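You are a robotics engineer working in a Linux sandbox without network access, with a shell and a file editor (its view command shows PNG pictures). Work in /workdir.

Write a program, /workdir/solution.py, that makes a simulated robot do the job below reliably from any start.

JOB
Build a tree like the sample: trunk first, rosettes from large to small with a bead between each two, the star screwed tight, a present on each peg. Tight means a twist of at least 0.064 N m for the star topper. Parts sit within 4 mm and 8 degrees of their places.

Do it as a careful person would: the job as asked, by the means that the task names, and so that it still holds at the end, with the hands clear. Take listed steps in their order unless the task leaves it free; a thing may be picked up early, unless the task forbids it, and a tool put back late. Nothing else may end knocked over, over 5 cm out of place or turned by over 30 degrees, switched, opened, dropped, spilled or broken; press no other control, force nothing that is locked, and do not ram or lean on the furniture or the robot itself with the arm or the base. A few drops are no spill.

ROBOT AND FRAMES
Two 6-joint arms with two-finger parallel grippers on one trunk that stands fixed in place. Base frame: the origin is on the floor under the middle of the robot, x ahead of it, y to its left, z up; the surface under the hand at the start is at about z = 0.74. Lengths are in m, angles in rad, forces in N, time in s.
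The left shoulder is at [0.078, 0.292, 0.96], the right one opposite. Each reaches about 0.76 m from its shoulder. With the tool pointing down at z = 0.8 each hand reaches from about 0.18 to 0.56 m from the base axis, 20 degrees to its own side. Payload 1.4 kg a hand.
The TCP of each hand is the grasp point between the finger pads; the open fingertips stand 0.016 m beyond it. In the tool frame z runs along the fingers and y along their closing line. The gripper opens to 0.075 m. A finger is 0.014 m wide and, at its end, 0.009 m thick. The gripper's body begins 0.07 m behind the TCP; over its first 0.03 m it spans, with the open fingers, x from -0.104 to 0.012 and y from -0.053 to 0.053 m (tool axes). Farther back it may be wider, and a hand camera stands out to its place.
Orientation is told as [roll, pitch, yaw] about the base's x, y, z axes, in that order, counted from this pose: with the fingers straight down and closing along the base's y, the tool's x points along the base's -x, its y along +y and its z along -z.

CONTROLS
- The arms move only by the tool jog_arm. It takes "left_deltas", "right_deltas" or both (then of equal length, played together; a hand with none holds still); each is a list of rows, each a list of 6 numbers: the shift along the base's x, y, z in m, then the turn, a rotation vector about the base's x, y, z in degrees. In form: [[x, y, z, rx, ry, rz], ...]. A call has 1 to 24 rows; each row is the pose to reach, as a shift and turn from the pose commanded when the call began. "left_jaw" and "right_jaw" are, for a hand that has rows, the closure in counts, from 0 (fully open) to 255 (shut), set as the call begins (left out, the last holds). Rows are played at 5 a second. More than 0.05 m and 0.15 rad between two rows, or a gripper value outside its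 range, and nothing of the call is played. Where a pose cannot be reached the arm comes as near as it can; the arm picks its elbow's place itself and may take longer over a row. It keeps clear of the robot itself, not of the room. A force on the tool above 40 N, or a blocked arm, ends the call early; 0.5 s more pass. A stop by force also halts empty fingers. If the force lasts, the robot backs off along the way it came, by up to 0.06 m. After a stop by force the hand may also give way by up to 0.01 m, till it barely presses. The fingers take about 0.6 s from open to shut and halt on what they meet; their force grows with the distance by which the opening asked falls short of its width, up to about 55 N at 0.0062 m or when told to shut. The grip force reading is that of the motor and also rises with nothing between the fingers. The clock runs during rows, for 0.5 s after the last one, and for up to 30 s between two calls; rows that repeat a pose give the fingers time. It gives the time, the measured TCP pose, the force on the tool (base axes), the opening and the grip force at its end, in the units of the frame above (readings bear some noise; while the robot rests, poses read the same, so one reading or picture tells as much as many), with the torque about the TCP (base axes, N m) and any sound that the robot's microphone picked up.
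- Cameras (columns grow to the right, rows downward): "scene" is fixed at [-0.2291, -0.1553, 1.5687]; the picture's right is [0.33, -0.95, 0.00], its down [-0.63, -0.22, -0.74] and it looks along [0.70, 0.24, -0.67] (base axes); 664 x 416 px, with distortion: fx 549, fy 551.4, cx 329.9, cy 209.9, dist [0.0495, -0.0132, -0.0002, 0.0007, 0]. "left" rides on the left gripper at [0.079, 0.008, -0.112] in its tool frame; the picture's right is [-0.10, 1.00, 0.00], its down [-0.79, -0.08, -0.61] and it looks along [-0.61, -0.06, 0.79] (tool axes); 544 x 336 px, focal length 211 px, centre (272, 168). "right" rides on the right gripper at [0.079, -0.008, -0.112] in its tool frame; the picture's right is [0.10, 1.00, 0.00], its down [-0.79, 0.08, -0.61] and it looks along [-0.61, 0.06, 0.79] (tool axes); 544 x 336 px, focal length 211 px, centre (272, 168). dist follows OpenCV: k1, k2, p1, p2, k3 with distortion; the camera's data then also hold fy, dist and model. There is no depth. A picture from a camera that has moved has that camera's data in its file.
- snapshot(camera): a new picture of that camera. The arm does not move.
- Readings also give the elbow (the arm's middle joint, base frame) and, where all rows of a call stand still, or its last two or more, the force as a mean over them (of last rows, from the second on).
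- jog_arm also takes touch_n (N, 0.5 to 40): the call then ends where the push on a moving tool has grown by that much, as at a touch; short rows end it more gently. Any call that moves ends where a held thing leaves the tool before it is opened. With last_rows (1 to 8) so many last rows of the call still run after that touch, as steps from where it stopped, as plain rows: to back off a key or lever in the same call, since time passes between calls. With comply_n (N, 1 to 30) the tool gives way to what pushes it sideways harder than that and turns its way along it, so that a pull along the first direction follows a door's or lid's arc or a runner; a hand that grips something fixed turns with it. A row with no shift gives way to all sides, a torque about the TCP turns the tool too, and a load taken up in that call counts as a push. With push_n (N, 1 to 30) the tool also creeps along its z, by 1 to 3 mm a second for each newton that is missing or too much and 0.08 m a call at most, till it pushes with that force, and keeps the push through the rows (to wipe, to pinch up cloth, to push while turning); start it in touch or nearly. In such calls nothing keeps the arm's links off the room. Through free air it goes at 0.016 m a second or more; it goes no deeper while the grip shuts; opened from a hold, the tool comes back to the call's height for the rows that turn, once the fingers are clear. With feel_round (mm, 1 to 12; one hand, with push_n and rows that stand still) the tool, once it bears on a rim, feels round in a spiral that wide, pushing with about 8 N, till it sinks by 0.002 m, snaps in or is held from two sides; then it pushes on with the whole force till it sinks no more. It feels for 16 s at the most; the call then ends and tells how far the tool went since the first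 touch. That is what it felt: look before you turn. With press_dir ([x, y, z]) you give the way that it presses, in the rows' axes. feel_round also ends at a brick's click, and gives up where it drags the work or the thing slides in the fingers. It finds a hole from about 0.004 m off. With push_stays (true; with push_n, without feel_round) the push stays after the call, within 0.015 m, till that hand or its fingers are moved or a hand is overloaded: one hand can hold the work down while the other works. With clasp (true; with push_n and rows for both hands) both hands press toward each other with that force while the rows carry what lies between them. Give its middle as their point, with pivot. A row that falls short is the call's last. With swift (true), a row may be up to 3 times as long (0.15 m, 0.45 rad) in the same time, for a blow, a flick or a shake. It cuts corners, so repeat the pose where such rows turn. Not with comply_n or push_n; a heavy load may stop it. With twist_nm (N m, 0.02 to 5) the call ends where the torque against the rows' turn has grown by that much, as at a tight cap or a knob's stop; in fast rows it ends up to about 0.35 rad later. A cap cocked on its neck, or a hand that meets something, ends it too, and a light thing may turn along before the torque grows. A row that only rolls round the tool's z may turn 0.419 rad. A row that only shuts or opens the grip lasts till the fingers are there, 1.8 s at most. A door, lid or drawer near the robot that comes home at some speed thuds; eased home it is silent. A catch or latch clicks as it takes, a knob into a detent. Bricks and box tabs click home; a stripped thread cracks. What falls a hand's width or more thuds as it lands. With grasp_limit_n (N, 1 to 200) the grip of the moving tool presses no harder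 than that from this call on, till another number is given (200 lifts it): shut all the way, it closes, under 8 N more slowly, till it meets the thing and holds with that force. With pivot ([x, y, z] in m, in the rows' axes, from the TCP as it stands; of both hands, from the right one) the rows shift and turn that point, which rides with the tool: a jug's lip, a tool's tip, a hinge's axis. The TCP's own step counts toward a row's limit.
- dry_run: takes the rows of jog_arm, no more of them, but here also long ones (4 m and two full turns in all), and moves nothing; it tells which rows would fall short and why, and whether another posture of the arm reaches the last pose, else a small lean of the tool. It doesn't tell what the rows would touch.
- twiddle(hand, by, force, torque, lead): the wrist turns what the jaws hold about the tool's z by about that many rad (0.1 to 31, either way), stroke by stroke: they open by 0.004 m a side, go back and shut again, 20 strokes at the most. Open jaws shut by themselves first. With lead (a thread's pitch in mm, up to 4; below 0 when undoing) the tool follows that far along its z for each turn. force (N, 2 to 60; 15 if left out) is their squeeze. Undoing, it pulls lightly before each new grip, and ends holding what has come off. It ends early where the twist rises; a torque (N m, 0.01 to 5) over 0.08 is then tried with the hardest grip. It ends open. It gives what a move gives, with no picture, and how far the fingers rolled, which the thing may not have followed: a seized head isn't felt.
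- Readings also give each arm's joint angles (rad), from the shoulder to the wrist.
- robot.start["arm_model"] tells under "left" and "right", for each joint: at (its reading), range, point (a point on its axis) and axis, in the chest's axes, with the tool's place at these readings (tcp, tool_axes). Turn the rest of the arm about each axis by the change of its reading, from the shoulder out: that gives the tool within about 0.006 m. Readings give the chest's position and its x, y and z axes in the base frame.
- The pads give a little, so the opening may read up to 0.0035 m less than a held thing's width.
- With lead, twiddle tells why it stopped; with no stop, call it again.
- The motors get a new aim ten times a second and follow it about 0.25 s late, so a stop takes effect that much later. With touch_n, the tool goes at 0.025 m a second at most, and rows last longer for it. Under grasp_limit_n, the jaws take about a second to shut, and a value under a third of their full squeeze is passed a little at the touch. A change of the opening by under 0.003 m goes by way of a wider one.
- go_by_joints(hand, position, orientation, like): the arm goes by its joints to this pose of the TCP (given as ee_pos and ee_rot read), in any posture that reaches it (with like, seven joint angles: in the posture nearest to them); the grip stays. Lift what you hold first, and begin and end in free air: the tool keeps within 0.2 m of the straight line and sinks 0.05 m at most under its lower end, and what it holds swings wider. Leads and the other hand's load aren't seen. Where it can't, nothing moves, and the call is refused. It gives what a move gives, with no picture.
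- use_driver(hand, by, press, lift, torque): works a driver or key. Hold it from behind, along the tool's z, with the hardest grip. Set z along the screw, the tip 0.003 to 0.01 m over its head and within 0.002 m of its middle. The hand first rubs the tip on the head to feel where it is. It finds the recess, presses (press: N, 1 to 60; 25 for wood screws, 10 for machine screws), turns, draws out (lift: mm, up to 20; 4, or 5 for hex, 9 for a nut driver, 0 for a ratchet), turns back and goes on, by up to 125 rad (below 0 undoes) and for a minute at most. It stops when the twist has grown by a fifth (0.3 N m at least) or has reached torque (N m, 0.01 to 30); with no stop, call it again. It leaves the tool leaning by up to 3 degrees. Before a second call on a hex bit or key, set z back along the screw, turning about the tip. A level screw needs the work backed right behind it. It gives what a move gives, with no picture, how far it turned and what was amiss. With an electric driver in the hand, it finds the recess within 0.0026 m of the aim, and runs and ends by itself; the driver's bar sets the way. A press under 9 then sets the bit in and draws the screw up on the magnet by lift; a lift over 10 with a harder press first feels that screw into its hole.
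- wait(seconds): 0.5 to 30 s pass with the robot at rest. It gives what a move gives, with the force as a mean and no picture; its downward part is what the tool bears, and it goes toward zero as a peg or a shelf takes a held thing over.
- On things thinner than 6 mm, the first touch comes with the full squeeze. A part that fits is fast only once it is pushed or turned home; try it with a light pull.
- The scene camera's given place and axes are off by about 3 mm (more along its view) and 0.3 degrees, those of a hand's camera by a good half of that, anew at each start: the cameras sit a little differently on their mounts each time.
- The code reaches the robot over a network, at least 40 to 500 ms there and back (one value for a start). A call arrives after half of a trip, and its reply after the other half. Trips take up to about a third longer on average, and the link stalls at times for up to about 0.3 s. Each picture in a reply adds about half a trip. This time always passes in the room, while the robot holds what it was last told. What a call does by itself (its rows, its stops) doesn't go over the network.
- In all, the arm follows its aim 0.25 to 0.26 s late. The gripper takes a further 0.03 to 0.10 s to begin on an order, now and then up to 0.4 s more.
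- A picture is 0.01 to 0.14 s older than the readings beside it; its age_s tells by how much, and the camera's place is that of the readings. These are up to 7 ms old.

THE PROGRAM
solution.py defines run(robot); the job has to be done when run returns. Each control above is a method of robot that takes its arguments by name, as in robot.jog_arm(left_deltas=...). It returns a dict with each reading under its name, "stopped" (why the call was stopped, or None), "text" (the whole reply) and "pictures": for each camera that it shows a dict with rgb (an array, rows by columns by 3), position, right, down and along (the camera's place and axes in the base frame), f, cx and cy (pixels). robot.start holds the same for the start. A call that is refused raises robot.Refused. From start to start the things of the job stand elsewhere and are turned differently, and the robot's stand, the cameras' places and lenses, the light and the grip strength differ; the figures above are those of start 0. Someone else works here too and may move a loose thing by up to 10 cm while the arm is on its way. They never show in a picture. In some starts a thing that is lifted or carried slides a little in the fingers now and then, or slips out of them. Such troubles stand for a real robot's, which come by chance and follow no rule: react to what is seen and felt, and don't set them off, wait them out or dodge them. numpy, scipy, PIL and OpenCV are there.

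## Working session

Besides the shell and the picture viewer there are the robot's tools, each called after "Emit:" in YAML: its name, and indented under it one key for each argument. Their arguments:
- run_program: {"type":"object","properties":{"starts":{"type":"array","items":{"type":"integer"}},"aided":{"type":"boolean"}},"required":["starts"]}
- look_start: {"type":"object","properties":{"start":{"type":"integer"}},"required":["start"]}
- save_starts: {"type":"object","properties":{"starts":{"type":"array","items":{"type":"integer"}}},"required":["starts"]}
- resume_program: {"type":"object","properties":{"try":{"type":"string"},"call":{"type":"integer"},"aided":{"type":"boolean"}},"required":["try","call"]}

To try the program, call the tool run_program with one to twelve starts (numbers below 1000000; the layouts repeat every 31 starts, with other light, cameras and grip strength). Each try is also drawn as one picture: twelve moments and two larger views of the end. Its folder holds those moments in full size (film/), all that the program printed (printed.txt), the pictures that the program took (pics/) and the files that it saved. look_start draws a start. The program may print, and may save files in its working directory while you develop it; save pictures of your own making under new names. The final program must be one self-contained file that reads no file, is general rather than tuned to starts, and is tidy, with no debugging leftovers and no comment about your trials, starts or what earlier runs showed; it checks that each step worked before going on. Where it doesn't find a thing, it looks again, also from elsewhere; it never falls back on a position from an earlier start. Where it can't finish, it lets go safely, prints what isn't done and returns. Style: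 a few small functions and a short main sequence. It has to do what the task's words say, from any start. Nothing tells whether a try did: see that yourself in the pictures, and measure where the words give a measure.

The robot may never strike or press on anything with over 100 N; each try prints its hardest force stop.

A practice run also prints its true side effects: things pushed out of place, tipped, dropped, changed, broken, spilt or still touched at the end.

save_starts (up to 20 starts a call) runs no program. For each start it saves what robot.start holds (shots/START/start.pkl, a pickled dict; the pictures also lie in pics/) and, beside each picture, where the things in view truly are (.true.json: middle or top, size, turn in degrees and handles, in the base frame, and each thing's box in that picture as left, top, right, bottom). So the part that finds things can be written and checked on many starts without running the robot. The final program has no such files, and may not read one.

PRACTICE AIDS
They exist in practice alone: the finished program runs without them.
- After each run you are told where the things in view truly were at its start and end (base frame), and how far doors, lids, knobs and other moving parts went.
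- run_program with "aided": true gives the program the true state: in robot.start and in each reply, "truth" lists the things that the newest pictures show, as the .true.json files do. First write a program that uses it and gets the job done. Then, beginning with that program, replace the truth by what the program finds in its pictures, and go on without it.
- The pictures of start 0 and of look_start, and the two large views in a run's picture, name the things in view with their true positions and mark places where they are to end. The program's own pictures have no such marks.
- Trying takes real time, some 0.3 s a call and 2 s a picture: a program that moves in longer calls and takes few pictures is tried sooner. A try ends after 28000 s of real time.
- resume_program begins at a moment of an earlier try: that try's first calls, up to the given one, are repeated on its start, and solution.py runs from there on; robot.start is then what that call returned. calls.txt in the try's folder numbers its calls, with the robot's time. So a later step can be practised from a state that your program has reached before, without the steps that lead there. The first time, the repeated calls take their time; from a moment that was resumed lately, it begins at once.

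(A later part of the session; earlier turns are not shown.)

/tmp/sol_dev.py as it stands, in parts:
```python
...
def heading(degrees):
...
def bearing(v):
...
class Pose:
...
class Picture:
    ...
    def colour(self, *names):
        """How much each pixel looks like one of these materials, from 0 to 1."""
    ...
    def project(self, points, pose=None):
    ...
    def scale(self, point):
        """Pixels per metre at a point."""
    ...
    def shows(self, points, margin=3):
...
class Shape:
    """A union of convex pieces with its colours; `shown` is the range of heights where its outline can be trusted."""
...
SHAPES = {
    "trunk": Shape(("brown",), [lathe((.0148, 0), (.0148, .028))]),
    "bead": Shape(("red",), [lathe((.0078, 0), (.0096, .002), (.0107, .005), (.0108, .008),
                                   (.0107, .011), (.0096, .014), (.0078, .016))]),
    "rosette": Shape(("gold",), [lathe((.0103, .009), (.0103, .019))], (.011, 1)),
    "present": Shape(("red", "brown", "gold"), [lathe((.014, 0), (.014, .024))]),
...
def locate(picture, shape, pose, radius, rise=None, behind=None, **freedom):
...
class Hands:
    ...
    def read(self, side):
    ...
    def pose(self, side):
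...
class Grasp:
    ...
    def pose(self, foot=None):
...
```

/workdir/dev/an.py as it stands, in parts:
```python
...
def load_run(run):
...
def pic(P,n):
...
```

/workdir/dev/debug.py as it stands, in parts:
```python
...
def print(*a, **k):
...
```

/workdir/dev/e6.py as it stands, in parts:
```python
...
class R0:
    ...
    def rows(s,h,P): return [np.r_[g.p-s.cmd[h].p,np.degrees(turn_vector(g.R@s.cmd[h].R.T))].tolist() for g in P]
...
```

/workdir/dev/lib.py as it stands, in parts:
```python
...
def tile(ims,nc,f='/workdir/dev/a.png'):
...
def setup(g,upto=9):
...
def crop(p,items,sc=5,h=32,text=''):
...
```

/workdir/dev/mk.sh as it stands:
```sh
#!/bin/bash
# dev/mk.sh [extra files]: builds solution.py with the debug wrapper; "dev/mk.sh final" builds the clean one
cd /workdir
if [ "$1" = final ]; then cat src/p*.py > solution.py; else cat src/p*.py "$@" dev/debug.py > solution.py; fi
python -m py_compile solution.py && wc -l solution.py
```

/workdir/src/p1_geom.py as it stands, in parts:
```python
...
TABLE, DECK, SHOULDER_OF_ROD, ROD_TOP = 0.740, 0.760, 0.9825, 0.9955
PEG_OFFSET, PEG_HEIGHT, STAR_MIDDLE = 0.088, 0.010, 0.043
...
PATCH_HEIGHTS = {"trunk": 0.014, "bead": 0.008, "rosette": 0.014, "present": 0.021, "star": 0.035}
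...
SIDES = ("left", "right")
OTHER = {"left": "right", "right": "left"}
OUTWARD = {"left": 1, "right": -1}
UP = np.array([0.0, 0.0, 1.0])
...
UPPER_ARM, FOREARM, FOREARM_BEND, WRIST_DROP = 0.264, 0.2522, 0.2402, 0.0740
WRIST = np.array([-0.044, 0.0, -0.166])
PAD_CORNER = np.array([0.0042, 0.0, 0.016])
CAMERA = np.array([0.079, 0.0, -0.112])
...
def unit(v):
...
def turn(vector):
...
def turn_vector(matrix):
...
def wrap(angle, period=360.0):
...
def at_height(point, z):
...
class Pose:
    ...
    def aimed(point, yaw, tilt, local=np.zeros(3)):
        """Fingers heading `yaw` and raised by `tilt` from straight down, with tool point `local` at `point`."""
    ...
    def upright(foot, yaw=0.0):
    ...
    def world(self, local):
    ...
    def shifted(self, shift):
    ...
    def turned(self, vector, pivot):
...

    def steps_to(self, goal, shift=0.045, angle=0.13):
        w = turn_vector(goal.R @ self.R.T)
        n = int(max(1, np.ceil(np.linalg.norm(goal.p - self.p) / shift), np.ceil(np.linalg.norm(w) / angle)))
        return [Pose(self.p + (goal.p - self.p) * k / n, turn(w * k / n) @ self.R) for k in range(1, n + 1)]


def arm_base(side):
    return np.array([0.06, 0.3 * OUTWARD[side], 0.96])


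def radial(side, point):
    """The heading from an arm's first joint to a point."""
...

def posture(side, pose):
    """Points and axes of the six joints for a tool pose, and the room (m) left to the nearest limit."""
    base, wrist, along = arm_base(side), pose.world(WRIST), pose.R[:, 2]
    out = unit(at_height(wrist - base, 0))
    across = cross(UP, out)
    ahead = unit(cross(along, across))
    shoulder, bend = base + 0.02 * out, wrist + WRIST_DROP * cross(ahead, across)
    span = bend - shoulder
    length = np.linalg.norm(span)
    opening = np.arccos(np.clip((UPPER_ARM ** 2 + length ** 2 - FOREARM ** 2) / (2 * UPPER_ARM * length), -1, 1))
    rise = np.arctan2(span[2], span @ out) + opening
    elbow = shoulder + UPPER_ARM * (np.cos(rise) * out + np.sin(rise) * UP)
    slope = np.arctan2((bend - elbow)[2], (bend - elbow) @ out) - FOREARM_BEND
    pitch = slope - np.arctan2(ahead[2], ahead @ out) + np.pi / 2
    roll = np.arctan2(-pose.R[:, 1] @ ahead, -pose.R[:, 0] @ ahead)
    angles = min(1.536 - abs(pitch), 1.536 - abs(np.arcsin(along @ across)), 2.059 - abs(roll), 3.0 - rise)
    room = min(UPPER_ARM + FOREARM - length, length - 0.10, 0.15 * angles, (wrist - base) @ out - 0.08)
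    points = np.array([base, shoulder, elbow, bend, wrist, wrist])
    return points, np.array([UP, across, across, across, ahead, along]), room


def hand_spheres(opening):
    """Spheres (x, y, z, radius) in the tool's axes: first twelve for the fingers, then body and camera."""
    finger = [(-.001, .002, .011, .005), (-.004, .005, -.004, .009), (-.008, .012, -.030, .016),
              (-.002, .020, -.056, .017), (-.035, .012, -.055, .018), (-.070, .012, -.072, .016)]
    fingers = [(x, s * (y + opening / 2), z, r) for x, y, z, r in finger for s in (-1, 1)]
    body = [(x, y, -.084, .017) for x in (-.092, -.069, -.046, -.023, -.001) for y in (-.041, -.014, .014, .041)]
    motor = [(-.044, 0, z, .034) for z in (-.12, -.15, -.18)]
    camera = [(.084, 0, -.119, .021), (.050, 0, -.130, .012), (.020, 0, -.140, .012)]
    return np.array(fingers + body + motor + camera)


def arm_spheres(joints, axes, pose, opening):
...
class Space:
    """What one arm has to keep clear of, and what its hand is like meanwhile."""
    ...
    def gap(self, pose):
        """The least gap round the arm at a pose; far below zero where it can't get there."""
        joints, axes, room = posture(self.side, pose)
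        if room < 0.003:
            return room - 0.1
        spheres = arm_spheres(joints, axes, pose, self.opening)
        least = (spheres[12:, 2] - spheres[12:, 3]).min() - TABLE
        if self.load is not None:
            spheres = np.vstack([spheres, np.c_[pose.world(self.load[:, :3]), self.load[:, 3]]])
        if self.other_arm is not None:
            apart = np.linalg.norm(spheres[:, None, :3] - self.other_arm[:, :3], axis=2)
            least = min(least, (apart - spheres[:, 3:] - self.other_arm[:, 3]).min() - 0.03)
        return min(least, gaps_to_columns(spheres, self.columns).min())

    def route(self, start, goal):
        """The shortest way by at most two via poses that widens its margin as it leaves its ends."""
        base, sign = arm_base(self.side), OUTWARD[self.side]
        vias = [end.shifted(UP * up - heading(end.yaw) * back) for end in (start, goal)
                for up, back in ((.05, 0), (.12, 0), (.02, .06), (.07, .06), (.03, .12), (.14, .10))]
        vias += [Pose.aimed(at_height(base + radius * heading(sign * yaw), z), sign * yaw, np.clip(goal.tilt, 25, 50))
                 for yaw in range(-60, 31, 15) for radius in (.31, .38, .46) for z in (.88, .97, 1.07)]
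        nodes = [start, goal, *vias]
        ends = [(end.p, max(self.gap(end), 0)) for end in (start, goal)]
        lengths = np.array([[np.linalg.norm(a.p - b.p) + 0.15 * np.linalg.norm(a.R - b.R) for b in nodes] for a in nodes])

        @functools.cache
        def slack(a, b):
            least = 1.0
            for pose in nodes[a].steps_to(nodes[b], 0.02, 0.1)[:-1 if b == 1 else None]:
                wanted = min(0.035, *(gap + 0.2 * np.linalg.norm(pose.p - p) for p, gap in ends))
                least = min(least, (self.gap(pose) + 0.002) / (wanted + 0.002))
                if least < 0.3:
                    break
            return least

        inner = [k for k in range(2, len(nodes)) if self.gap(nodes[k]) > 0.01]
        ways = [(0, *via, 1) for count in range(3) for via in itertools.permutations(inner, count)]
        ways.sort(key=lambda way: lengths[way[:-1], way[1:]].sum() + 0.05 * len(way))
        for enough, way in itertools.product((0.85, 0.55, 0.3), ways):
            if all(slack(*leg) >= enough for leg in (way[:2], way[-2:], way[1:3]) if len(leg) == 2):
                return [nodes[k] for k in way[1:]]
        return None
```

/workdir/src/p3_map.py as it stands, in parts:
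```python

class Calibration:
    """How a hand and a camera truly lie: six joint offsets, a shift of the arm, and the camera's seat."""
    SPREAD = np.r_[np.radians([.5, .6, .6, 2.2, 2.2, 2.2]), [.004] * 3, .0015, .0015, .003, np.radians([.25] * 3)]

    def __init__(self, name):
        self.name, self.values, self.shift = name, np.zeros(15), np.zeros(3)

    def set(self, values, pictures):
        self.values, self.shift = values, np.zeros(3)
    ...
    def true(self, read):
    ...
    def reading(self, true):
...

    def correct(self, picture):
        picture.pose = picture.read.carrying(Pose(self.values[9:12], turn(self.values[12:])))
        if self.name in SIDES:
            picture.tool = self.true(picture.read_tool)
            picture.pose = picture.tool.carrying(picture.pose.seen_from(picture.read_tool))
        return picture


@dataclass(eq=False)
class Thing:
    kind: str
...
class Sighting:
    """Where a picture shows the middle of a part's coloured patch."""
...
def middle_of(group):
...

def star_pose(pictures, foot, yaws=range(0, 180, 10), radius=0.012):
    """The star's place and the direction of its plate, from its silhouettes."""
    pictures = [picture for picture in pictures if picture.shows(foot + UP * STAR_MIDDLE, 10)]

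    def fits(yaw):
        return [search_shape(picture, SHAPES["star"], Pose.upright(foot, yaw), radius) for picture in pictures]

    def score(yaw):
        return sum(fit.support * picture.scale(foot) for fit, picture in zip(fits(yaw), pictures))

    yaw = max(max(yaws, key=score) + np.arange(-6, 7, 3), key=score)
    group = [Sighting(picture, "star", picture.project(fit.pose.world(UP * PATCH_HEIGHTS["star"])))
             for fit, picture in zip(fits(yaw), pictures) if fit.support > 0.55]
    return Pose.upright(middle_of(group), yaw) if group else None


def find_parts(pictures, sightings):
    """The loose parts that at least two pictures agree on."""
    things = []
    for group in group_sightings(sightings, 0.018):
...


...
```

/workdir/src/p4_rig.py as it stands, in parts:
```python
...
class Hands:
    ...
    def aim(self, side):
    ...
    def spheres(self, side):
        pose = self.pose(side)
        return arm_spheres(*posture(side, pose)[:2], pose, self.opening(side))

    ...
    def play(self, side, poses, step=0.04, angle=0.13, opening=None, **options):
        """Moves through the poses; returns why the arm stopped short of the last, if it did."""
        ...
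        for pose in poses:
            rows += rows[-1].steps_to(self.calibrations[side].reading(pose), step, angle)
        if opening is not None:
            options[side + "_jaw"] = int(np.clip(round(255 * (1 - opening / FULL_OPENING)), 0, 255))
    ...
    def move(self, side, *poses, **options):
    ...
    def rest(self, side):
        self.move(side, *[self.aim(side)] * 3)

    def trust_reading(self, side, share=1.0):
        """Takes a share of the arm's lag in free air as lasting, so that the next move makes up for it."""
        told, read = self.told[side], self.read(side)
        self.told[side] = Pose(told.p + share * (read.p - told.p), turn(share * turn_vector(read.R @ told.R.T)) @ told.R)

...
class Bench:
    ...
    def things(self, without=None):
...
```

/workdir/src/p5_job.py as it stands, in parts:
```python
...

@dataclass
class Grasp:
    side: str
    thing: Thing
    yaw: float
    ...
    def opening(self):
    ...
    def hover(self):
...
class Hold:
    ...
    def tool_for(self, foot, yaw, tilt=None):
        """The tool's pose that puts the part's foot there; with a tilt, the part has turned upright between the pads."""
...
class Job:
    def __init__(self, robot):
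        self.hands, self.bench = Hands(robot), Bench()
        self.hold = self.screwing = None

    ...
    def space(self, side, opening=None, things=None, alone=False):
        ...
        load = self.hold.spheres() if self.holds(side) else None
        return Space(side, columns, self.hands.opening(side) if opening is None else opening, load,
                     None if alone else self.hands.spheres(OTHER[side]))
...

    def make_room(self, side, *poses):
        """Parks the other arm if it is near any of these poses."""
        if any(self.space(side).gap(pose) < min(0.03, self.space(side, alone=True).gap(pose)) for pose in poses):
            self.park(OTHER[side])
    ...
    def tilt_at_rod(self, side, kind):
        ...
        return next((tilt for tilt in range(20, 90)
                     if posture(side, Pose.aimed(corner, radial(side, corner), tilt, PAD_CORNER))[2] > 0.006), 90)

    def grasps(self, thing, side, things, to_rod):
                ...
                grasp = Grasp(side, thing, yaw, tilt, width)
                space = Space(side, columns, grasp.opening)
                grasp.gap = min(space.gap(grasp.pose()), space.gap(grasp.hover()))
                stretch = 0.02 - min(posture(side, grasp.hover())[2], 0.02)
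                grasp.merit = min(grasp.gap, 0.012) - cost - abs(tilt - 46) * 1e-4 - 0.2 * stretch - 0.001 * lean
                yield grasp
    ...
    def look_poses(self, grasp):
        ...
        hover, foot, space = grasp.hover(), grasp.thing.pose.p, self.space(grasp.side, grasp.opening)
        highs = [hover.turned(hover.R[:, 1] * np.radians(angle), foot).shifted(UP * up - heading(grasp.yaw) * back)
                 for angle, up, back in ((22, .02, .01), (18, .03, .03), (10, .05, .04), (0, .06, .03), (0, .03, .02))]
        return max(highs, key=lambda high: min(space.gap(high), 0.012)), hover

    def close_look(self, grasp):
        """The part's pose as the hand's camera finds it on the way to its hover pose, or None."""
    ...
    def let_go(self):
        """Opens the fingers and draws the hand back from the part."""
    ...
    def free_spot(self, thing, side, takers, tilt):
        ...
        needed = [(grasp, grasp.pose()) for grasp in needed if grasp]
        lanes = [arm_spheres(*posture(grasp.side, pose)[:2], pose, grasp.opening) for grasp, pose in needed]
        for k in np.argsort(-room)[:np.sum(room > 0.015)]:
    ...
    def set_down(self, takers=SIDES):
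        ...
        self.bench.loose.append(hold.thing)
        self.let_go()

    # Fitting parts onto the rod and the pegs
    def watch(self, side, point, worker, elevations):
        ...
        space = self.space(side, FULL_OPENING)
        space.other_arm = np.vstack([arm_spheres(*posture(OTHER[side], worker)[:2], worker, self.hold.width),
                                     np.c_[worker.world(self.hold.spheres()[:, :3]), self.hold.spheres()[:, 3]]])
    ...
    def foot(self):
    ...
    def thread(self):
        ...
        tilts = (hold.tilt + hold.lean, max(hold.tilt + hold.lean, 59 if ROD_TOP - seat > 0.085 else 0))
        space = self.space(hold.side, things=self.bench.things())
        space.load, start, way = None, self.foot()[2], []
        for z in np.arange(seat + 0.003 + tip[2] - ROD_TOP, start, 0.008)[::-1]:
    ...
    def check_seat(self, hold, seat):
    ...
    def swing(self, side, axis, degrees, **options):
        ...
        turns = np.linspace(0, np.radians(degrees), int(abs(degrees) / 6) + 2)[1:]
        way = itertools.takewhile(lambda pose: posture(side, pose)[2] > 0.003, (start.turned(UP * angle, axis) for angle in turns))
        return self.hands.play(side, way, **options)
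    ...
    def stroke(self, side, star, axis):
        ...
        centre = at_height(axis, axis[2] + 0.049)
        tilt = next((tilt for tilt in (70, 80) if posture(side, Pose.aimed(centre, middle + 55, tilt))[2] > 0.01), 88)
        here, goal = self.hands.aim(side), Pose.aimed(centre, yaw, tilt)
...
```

View /workdir/dev/a.png

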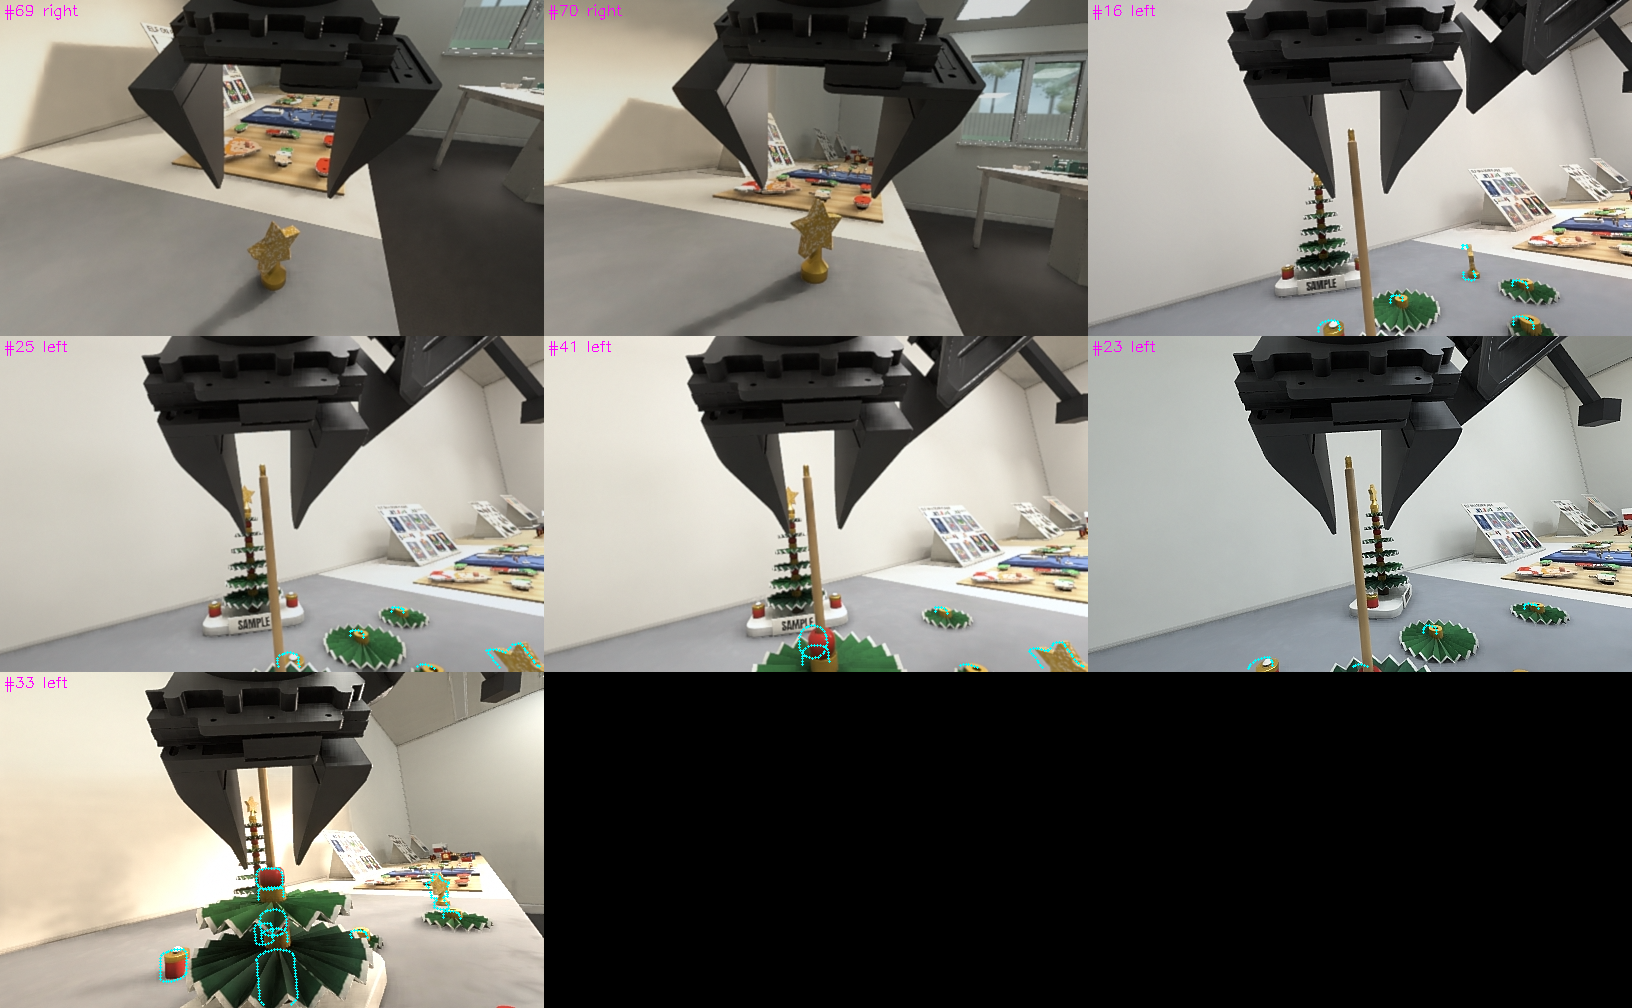

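```bash
cd /workdir && grep -B9 -A3 "thud" runs/014_start0/log.txt | cut -c1-130; python - <<'EOF'
import sys; sys.path.insert(0,'/workdir/dev')
from tr import *
P,F,cal=load_run('014_start4'); ims=[]
for n in(69,70):
    p=pic(P,n); f=[f for f in F if f['n']==n][-1]; print(bearing(f['fit'][1][:,0]),[t for t in P[n]['truth'] if 'star' in t['name']][0]['yaw'])
    ims.append(crop(p,[(Shape(*f['shape']),Pose(*f['fit']))],4,50))
    p.linear=np.repeat(p.colour('brass')[...,None],3,2); ims.append(crop(p,[(Shape(*f['shape']),Pose(*f['fit']))],4,50))
tile(ims,4)
EOF
```

```text
 125.8    locate #15 right gold sup 0.50 [-1.4, 0.7, -0.1]
 125.8    locate #15 right brass sup 1.00 [-1.7, 0.7, -1.2]
 125.8 offset [0.9, 1.5, 14.1] top-pin [-1.3, -1.9, -0.9]
 127.5       play 74 l 1 at [489.2, 66.0, 1009.9] yt -29 48 lag [0.5, -0.0, 0.3] w 18.9 F [0.8, -0.3, 0.5] Tz 0.01 
 128.6       play 75 l 1 at [488.3, 65.9, 1001.9] yt -29 48 lag [0.1, -0.4, -0.1] w 18.9 F [1.9, -1.5, 1.4] Tz 0.02 
 129.8       play 76 l 1 at [487.9, 65.1, 992.8] yt -29 48 lag [-0.3, -1.2, -1.1] w 18.9 F [2.0, -0.9, 0.2] Tz -0.03 
 131.2       play 77 l 1 at [488.8, 66.0, 984.9] yt -28 48 lag [0.6, -0.3, 0.0] w 18.9 F [-0.4, -0.7, -0.1] Tz -0.02 
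 131.2 sink rosette True lean 0 z: -4 -13 -21
 133.2       play 78 l 7 at [488.4, 66.0, 929.3] yt -28 59 lag [-1.3, 0.4, -0.3] w 18.9 F [-0.1, 1.2, 0.9] Tz 0.01 
 133.2 CALL 79 jog_arm stopped: None heard: thud []
 134.3       play 79 l 2 at [489.2, 65.2, 930.5] yt -28 59 lag [-0.5, -0.3, 0.7] w 33.0 F [0.3, 0.4, 0.1] Tz 0.01 
 135.5       play 80 l 1 at [459.4, 80.0, 939.9] yt -28 60 lag [1.0, -2.4, -2.0] w 33.0 F [1.4, 0.1, -0.8] Tz -0.01 
 136.7       play 81 l 3 at [459.4, 80.1, 939.4] yt -28 60 lag [1.0, -2.3, -2.4] w 33.0 F [0.7, 0.1, -0.4] Tz 0.01 
67.00000000009956 53.0
66.99999999996739 53.0
```

View /workdir/dev/a.png

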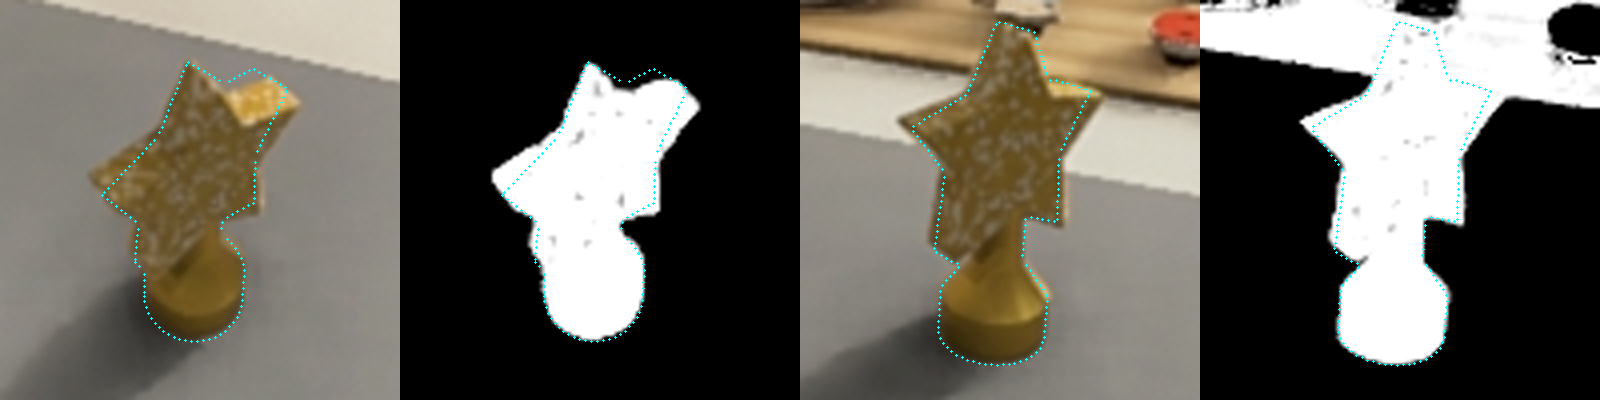

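```bash
cd /workdir && python - <<'EOF'
p='src/p1_geom.py'; s=open(p).read()
s=s.replace('''def posture(side, pose):
    """Points and axes of the six joints for a tool pose, and the room (m) left to the nearest limit."""''','''def posture(side, pose, offsets=np.zeros(3)):
    """Points and axes of the six joints for a tool pose, and the room (m) left to the nearest limit.

    `offsets` is how far the wrist's joints truly stand from their readings."""''')
s=s.replace('''    angles = min(1.536 - abs(pitch), 1.536 - abs(np.arcsin(along @ across)), 2.059 - abs(roll), 3.0 - rise)
''','''    angles = min(*(WRIST_RANGE - np.abs([pitch, np.arcsin(along @ across), roll] - SIGNS * offsets)), 3.0 - rise)
''')
s=s.replace("WRIST = np.array([-0.044, 0.0, -0.166])\n","WRIST, WRIST_RANGE = np.array([-0.044, 0.0, -0.166]), np.array([1.536, 1.536, 2.059])\nSIGNS = np.array([1, 1, 1])\n")
open(p,'w').write(s)
EOF
python - <<'EOF'
import sys; sys.path.insert(0,'/workdir/dev')
from lib import *; setup(globals())
def ang(side,pose):
    pts,ax,_=posture(side,pose); out=unit(at_height(pts[4]-pts[0],0)); ahead=ax[4]; across=ax[1]; bend,elbow=pts[3],pts[2]
    slope=np.arctan2((bend-elbow)[2],(bend-elbow)@out)-FOREARM_BEND
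    return np.array([slope-np.arctan2(ahead[2],ahead@out)+np.pi/2,np.arcsin(pose.R[:,2]@across),np.arctan2(-pose.R[:,1]@ahead,-pose.R[:,0]@ahead)])
for side in SIDES:
  for yaw,tilt in((30,40),(-50,60)):
    P=Pose.aimed(arm_base(side)+[.45,.05,-.15],yaw,tilt); pts,ax,_=posture(side,P)
    print(side,ang(side,P),[((ang(side,P.turned(ax[j]*.01,pts[j]))-ang(side,P))/.01).round(2).tolist() for j in(3,4,5)])
EOF
```

```text
left [-0.0153  0.3066  0.3868] [[1.0, 0.0, -0.0], [0.0, 1.0, 0.0], [0.0, -0.0, -1.0]]
left [ 0.0553 -0.9601 -0.9698] [[1.0, -0.0, -0.0], [0.0, 1.0, -0.0], [0.0, 0.0, -1.0]]
right [-0.0153  0.3066  0.3868] [[1.0, 0.0, -0.0], [0.0, 1.0, 0.0], [0.0, -0.0, -1.0]]
right [ 0.0553 -0.9601 -0.9698] [[1.0, -0.0, -0.0], [0.0, 1.0, -0.0], [0.0, 0.0, -1.0]]
```

```bash
cd /workdir && python - <<'EOF'
p='src/p1_geom.py'; s=open(p).read()
s=s.replace("SIGNS = np.array([1, 1, 1])\n","").replace(" - SIGNS * offsets"," - offsets").replace("roll = np.arctan2(-pose.R[:, 1] @ ahead,","roll = np.arctan2(pose.R[:, 1] @ ahead,")
# move Calibration in front of Space
m=open('src/p3_map.py').read()
a=m.index("class Calibration:"); b=m.index("@dataclass(eq=False)\nclass Thing:")
cal=m[a:b]; m=m[:a]+m[b:]; open('src/p3_map.py','w').write(m)
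cal=cal.replace('''    def correct(self, picture):''','''    def posture(self, true):
        points, axes, room = posture(self.name, true.shifted(-self.shift), self.values[3:6])
        return points + self.shift, axes, room

    def room(self, true):
        return self.posture(true)[2]

    def spheres(self, true, opening):
        return arm_spheres(*self.posture(true)[:2], true, opening)

    def correct(self, picture):''')
s=s.replace("@dataclass\nclass Space:",cal+"@dataclass\nclass Space:")
s=s.replace("    side: str\n    columns: np.ndarray","    arm: Calibration\n    columns: np.ndarray")
s=s.replace('''        joints, axes, room = posture(self.side, pose)
        if room < 0.003:''','''        joints, axes, room = self.arm.posture(pose)
        if room < 0.004:''')
s=s.replace("base, sign = arm_base(self.side), OUTWARD[self.side]","base, sign = arm_base(self.arm.name), OUTWARD[self.arm.name]")
s=s.replace('''def hand_spheres(opening):''','''def paced(side, start, goal, depth=4):
    """Splits a step where it bends or straightens a nearly straight elbow, which the readings follow only slowly."""
    slack = [UPPER_ARM + FOREARM - np.linalg.norm(np.subtract(*posture(side, end)[0][[1, 3]])) for end in (start, goal)]
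    if depth == 0 or np.ptp(slack) < 15 * max(min(slack), 0.005) ** 2:
        return [goal]
    middle = start.toward(goal, 0.5)
    return paced(side, start, middle, depth - 1) + paced(side, middle, goal, depth - 1)


def hand_spheres(opening):''')
old=s[s.index("    def steps_to("):s.index("def arm_base(")]
s=s.replace(old,'''    def toward(self, goal, share):
        return Pose(self.p + (goal.p - self.p) * share, turn(turn_vector(goal.R @ self.R.T) * share) @ self.R)

    def steps_to(self, goal, shift, angle):
        w = turn_vector(goal.R @ self.R.T)
        n = int(max(1, np.ceil(np.linalg.norm(goal.p - self.p) / shift), np.ceil(np.linalg.norm(w) / angle)))
        return [Pose(self.p + (goal.p - self.p) * k / n, turn(w * k / n) @ self.R) for k in range(1, n + 1)]


''')
open(p,'w').write(s)

p='src/p3_map.py'; s=open(p).read()
old=s[s.index("def star_pose("):s.index("def find_parts(")]
s=s.replace(old,'''def star_pose(pictures, foot, radius=0.012):
    """The star's place and the direction of its plate, from its silhouettes."""
    pictures = [picture for picture in pictures if picture.shows(foot + UP * STAR_MIDDLE, 10)]

    def fits(yaw, method):
        return [method(picture, SHAPES["star"], Pose.upright(foot, yaw), radius) for picture in pictures]

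    def best(yaws, method):
        return max(yaws, key=lambda yaw: sum(
            fit.support * picture.scale(foot) for fit, picture in zip(fits(yaw, method), pictures)))

    yaw = best(best(range(0, 180, 10), search_shape) + np.arange(-20, 21, 4), locate)
    group = [Sighting(picture, "star", picture.project(fit.pose.world(UP * PATCH_HEIGHTS["star"])))
             for fit, picture in zip(fits(yaw, search_shape), pictures) if fit.support > 0.55]
    return Pose.upright(middle_of(group), yaw) if group else None


''')
open(p,'w').write(s)

p='src/p4_rig.py'; s=open(p).read()
s=s.replace('''        pose = self.pose(side)
        return arm_spheres(*posture(side, pose)[:2], pose, self.opening(side))''','''        return self.calibrations[side].spheres(self.pose(side), self.opening(side))''')
s=s.replace('''            rows += rows[-1].steps_to(self.calibrations[side].reading(pose), step, angle)
''','''            for row in rows[-1].steps_to(self.calibrations[side].reading(pose), step, angle):
                rows += paced(side, rows[-1], row)
''')
s=s.replace('''        self.move(side, *[self.aim(side)] * 3)''','''        aim = self.aim(side)
        self.move(side, *[aim] * (3 if self.calibrations[side].room(aim) > 0.015 else 9))''')
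s=s.replace('''        told, read = self.told[side], self.read(side)
        self.told[side] = Pose(told.p + share * (read.p - told.p), turn(share * turn_vector(read.R @ told.R.T)) @ told.R)''','''        self.told[side] = self.told[side].toward(self.read(side), share)''')
open(p,'w').write(s)

p='src/p5_job.py'; s=open(p).read()
s=s.replace("self.hold = self.screwing = None","self.arms, self.hold, self.screwing = self.hands.calibrations, None, None")
s=s.replace("return Space(side, columns, self.hands","return Space(self.arms[side], columns, self.hands").replace("space = Space(side, ","space = Space(self.arms[side], ")
s=s.replace("if posture(side, Pose.aimed(corner, radial(side, corner), tilt, PAD_CORNER))[2] > 0.006), 90)","if self.arms[side].room(Pose.aimed(corner, radial(side, corner), tilt, PAD_CORNER)) > 0.014), 90)")
s=s.replace('''                stretch = 0.02 - min(posture(side, grasp.hover())[2], 0.02)
                grasp.merit = min(grasp.gap, 0.012) - cost - abs(tilt - 46) * 1e-4 - 0.2 * stretch - 0.001 * lean''','''                ease = np.interp(self.arms[side].room(grasp.pose()), (0, 0.015, 0.03, 0.08), (-0.015, -0.005, -0.002, 0))
                grasp.merit = min(grasp.gap, 0.012) + ease - cost - abs(tilt - 46) * 1e-4 - 0.001 * lean''')
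s=s.replace("key=lambda high: min(space.gap(high), 0.012)), hover","key=lambda high: min(space.gap(high), 0.012, space.arm.room(high) / 2)), hover")
s=s.replace("((22, .02, .01), (18, .03, .03), (10, .05, .04), (0, .06, .03), (0, .03, .02))]","((22, .02, .01), (18, .03, .03), (14, .04, .05), (8, .06, .05), (0, .07, .05), (0, .04, .03))]")
s=s.replace("arm_spheres(*posture(grasp.side, pose)[:2], pose, grasp.opening)","self.arms[grasp.side].spheres(pose, grasp.opening)")
s=s.replace("arm_spheres(*posture(OTHER[side], worker)[:2], worker, self.hold.width)","self.arms[OTHER[side]].spheres(worker, self.hold.width)")
s=s.replace("lambda pose: posture(side, pose)[2] > 0.003","lambda pose: self.arms[side].room(pose) > 0.012")
s=s.replace("if posture(side, Pose.aimed(centre, middle + 55, tilt))[2] > 0.01), 88)","if self.arms[side].room(Pose.aimed(centre, middle + 55, tilt)) > 0.02), 88)")
old=s[s.index("        space = self.space(hold.side, things=self.bench.things())\n"):s.index("        self.let_go()\n        self.check_seat(hold, Pose.upright(at_height(tip, seat")]
s=s.replace(old,'''        space = self.space(hold.side, hold.width + 0.014, alone=True)
        space.load, start = None, self.foot()[2]
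        way = [hold.tool_for(at_height(tip, z), yaw, np.interp(start - z, (0, 0.05), tilts))
               for z in np.arange(seat + 0.003 + tip[2] - ROD_TOP, start, 0.008)[::-1]]
        way = way[:7] + list(itertools.takewhile(lambda pose: space.gap(pose) > 0.001, way[7:]))
        self.make_room(hold.side, *way, margin=0.005)
        self.hands.play(hold.side, way)
''')
s=s.replace("def make_room(self, side, *poses):","def make_room(self, side, *poses, margin=0.03):").replace("< min(0.03, self.space(side, alone=True)","< min(margin, self.space(side, alone=True)")
open(p,'w').write(s)
EOF
grep -n "posture(" src/p[345]*.py; export OMP_NUM_THREADS=1; python - <<'EOF'
import sys; sys.path.insert(0,'/workdir/dev')
from tr import *
import time
for s in (2,3,4,7):
    P,F,cal=load_run('014_start%d'%s); ns=sorted({f['n'] for f in F if len(f['shape'][1])>5})[:2]; t=[t for t in P[ns[0]]['truth'] if 'star' in t['name']][0]; ps=[pic(P,n) for n in ns]; t0=time.time()
    q=star_pose(ps,at_height(t['centre'],TABLE),.02); print(s,ns,wrap(bearing(q.R[:,0])-t['yaw'],180),[round(locate(p,SHAPES['star'],q,.02).support,2) for p in ps],time.time()-t0)
    q=star_pose([pic(P,n) for n in range(7)],at_height(t['centre'],TABLE)); print('  survey',wrap(bearing(q.R[:,0])-t['yaw'],180),time.time()-t0)
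EOF
timeout 500 python dev/sim.py 6 18 1 21
```

```text
2 [79, 80] 0.0 [np.float64(0.77), np.float64(0.66)] 1.6842494010925293
  survey 2.0 5.222901105880737
3 [89, 90] -3.0 [np.float64(0.87), np.float64(0.77)] 1.6175494194030762
  survey -1.0 5.565215349197388
4 [69, 70] 3.0 [np.float64(0.85), np.float64(0.75)] 2.108191728591919
  survey 1.0 5.4245686531066895
7 [75, 76] -2.0 [np.float64(0.75), np.float64(0.78)] 1.704270601272583
  survey 0.0 5.1180384159088135
6 708s cpu 80 [] ['MOVE@0 present [ 0.67 -0.08]->[ 0.54 -0.4 ]'] {}
18 762s cpu 105 [] ['MOVE@0 present [ 0.68 -0.13]->[ 0.54 -0.28]', 'pres:r+10/50 g-1 r27', 'MOVE@0 present [ 0.71 -0.08]->[ 0.68 -0.2 ]', 'MOVE@13 present [ 0.68 -0.2 ]->[0.5  0.22]'] {'go': "-2@0('right', [0.617, -0.152, 0.846], 15, 30, ['pick', 'bring_forward', 'stack'], 'alone -0.002')", 'take': "-1@0('right', [0.7, -0.081, 0.768], 29, 50, ['pick', 'bring_forward', 'stack'], 'alone -0.001')"}
1 753s cpu 95 [] ['MOVE@0 present [ 0.65 -0.12]->[ 0.66 -0.18]', 'MOVE@0 present [ 0.67 -0.06]->[0.58 0.08]'] {}
21 760s cpu 88 [] ['MOVE@0 present [ 0.66 -0.09]->[ 0.56 -0.38]', 'MOVE@0 present [ 0.66 -0.03]->[0.66 0.04]'] {'go': "-4@0('right', [0.61, -0.108, 0.842], 19, 30, ['pick', 'bring_forward', 'stack'], 'alone -0.004')"}
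```

```bash
cd /workdir && python - <<'EOF'
p='src/p5_job.py'; s=open(p).read()
old=s[s.index("        highs = [hover.turned("):s.index("    def close_look(")]
s=s.replace(old,'''        highs = [hover.turned(hover.R[:, 1] * np.radians(angle), foot).shifted(UP * up - heading(grasp.yaw) * back)
                 for angle, up, back in itertools.product((22, 14, 7, 0), (.02, .04, .06), (.01, .03, .05, -.01))]
        return max(highs, key=lambda high: min(space.gap(high), 0.01, space.arm.room(high) / 2)), hover

''')
open(p,'w').write(s)
EOF
export OMP_NUM_THREADS=1; timeout 500 python dev/sim.py 18 21; dev/mk.sh
```

```text
21 756s cpu 103 [] ['MOVE@0 present [ 0.66 -0.09]->[ 0.56 -0.38]', 'MOVE@0 present [ 0.66 -0.03]->[0.66 0.04]'] {}
18 767s cpu 106 [] ['MOVE@0 present [ 0.68 -0.13]->[ 0.54 -0.28]', 'pres:r+10/50 g-1 r27', 'MOVE@0 present [ 0.71 -0.08]->[ 0.68 -0.2 ]', 'MOVE@13 present [ 0.68 -0.2 ]->[0.5  0.22]'] {'take': "-1@0('right', [0.7, -0.081, 0.768], 29, 50, ['pick', 'bring_forward', 'stack'], 'alone -0.001')"}
1499 solution.py
```

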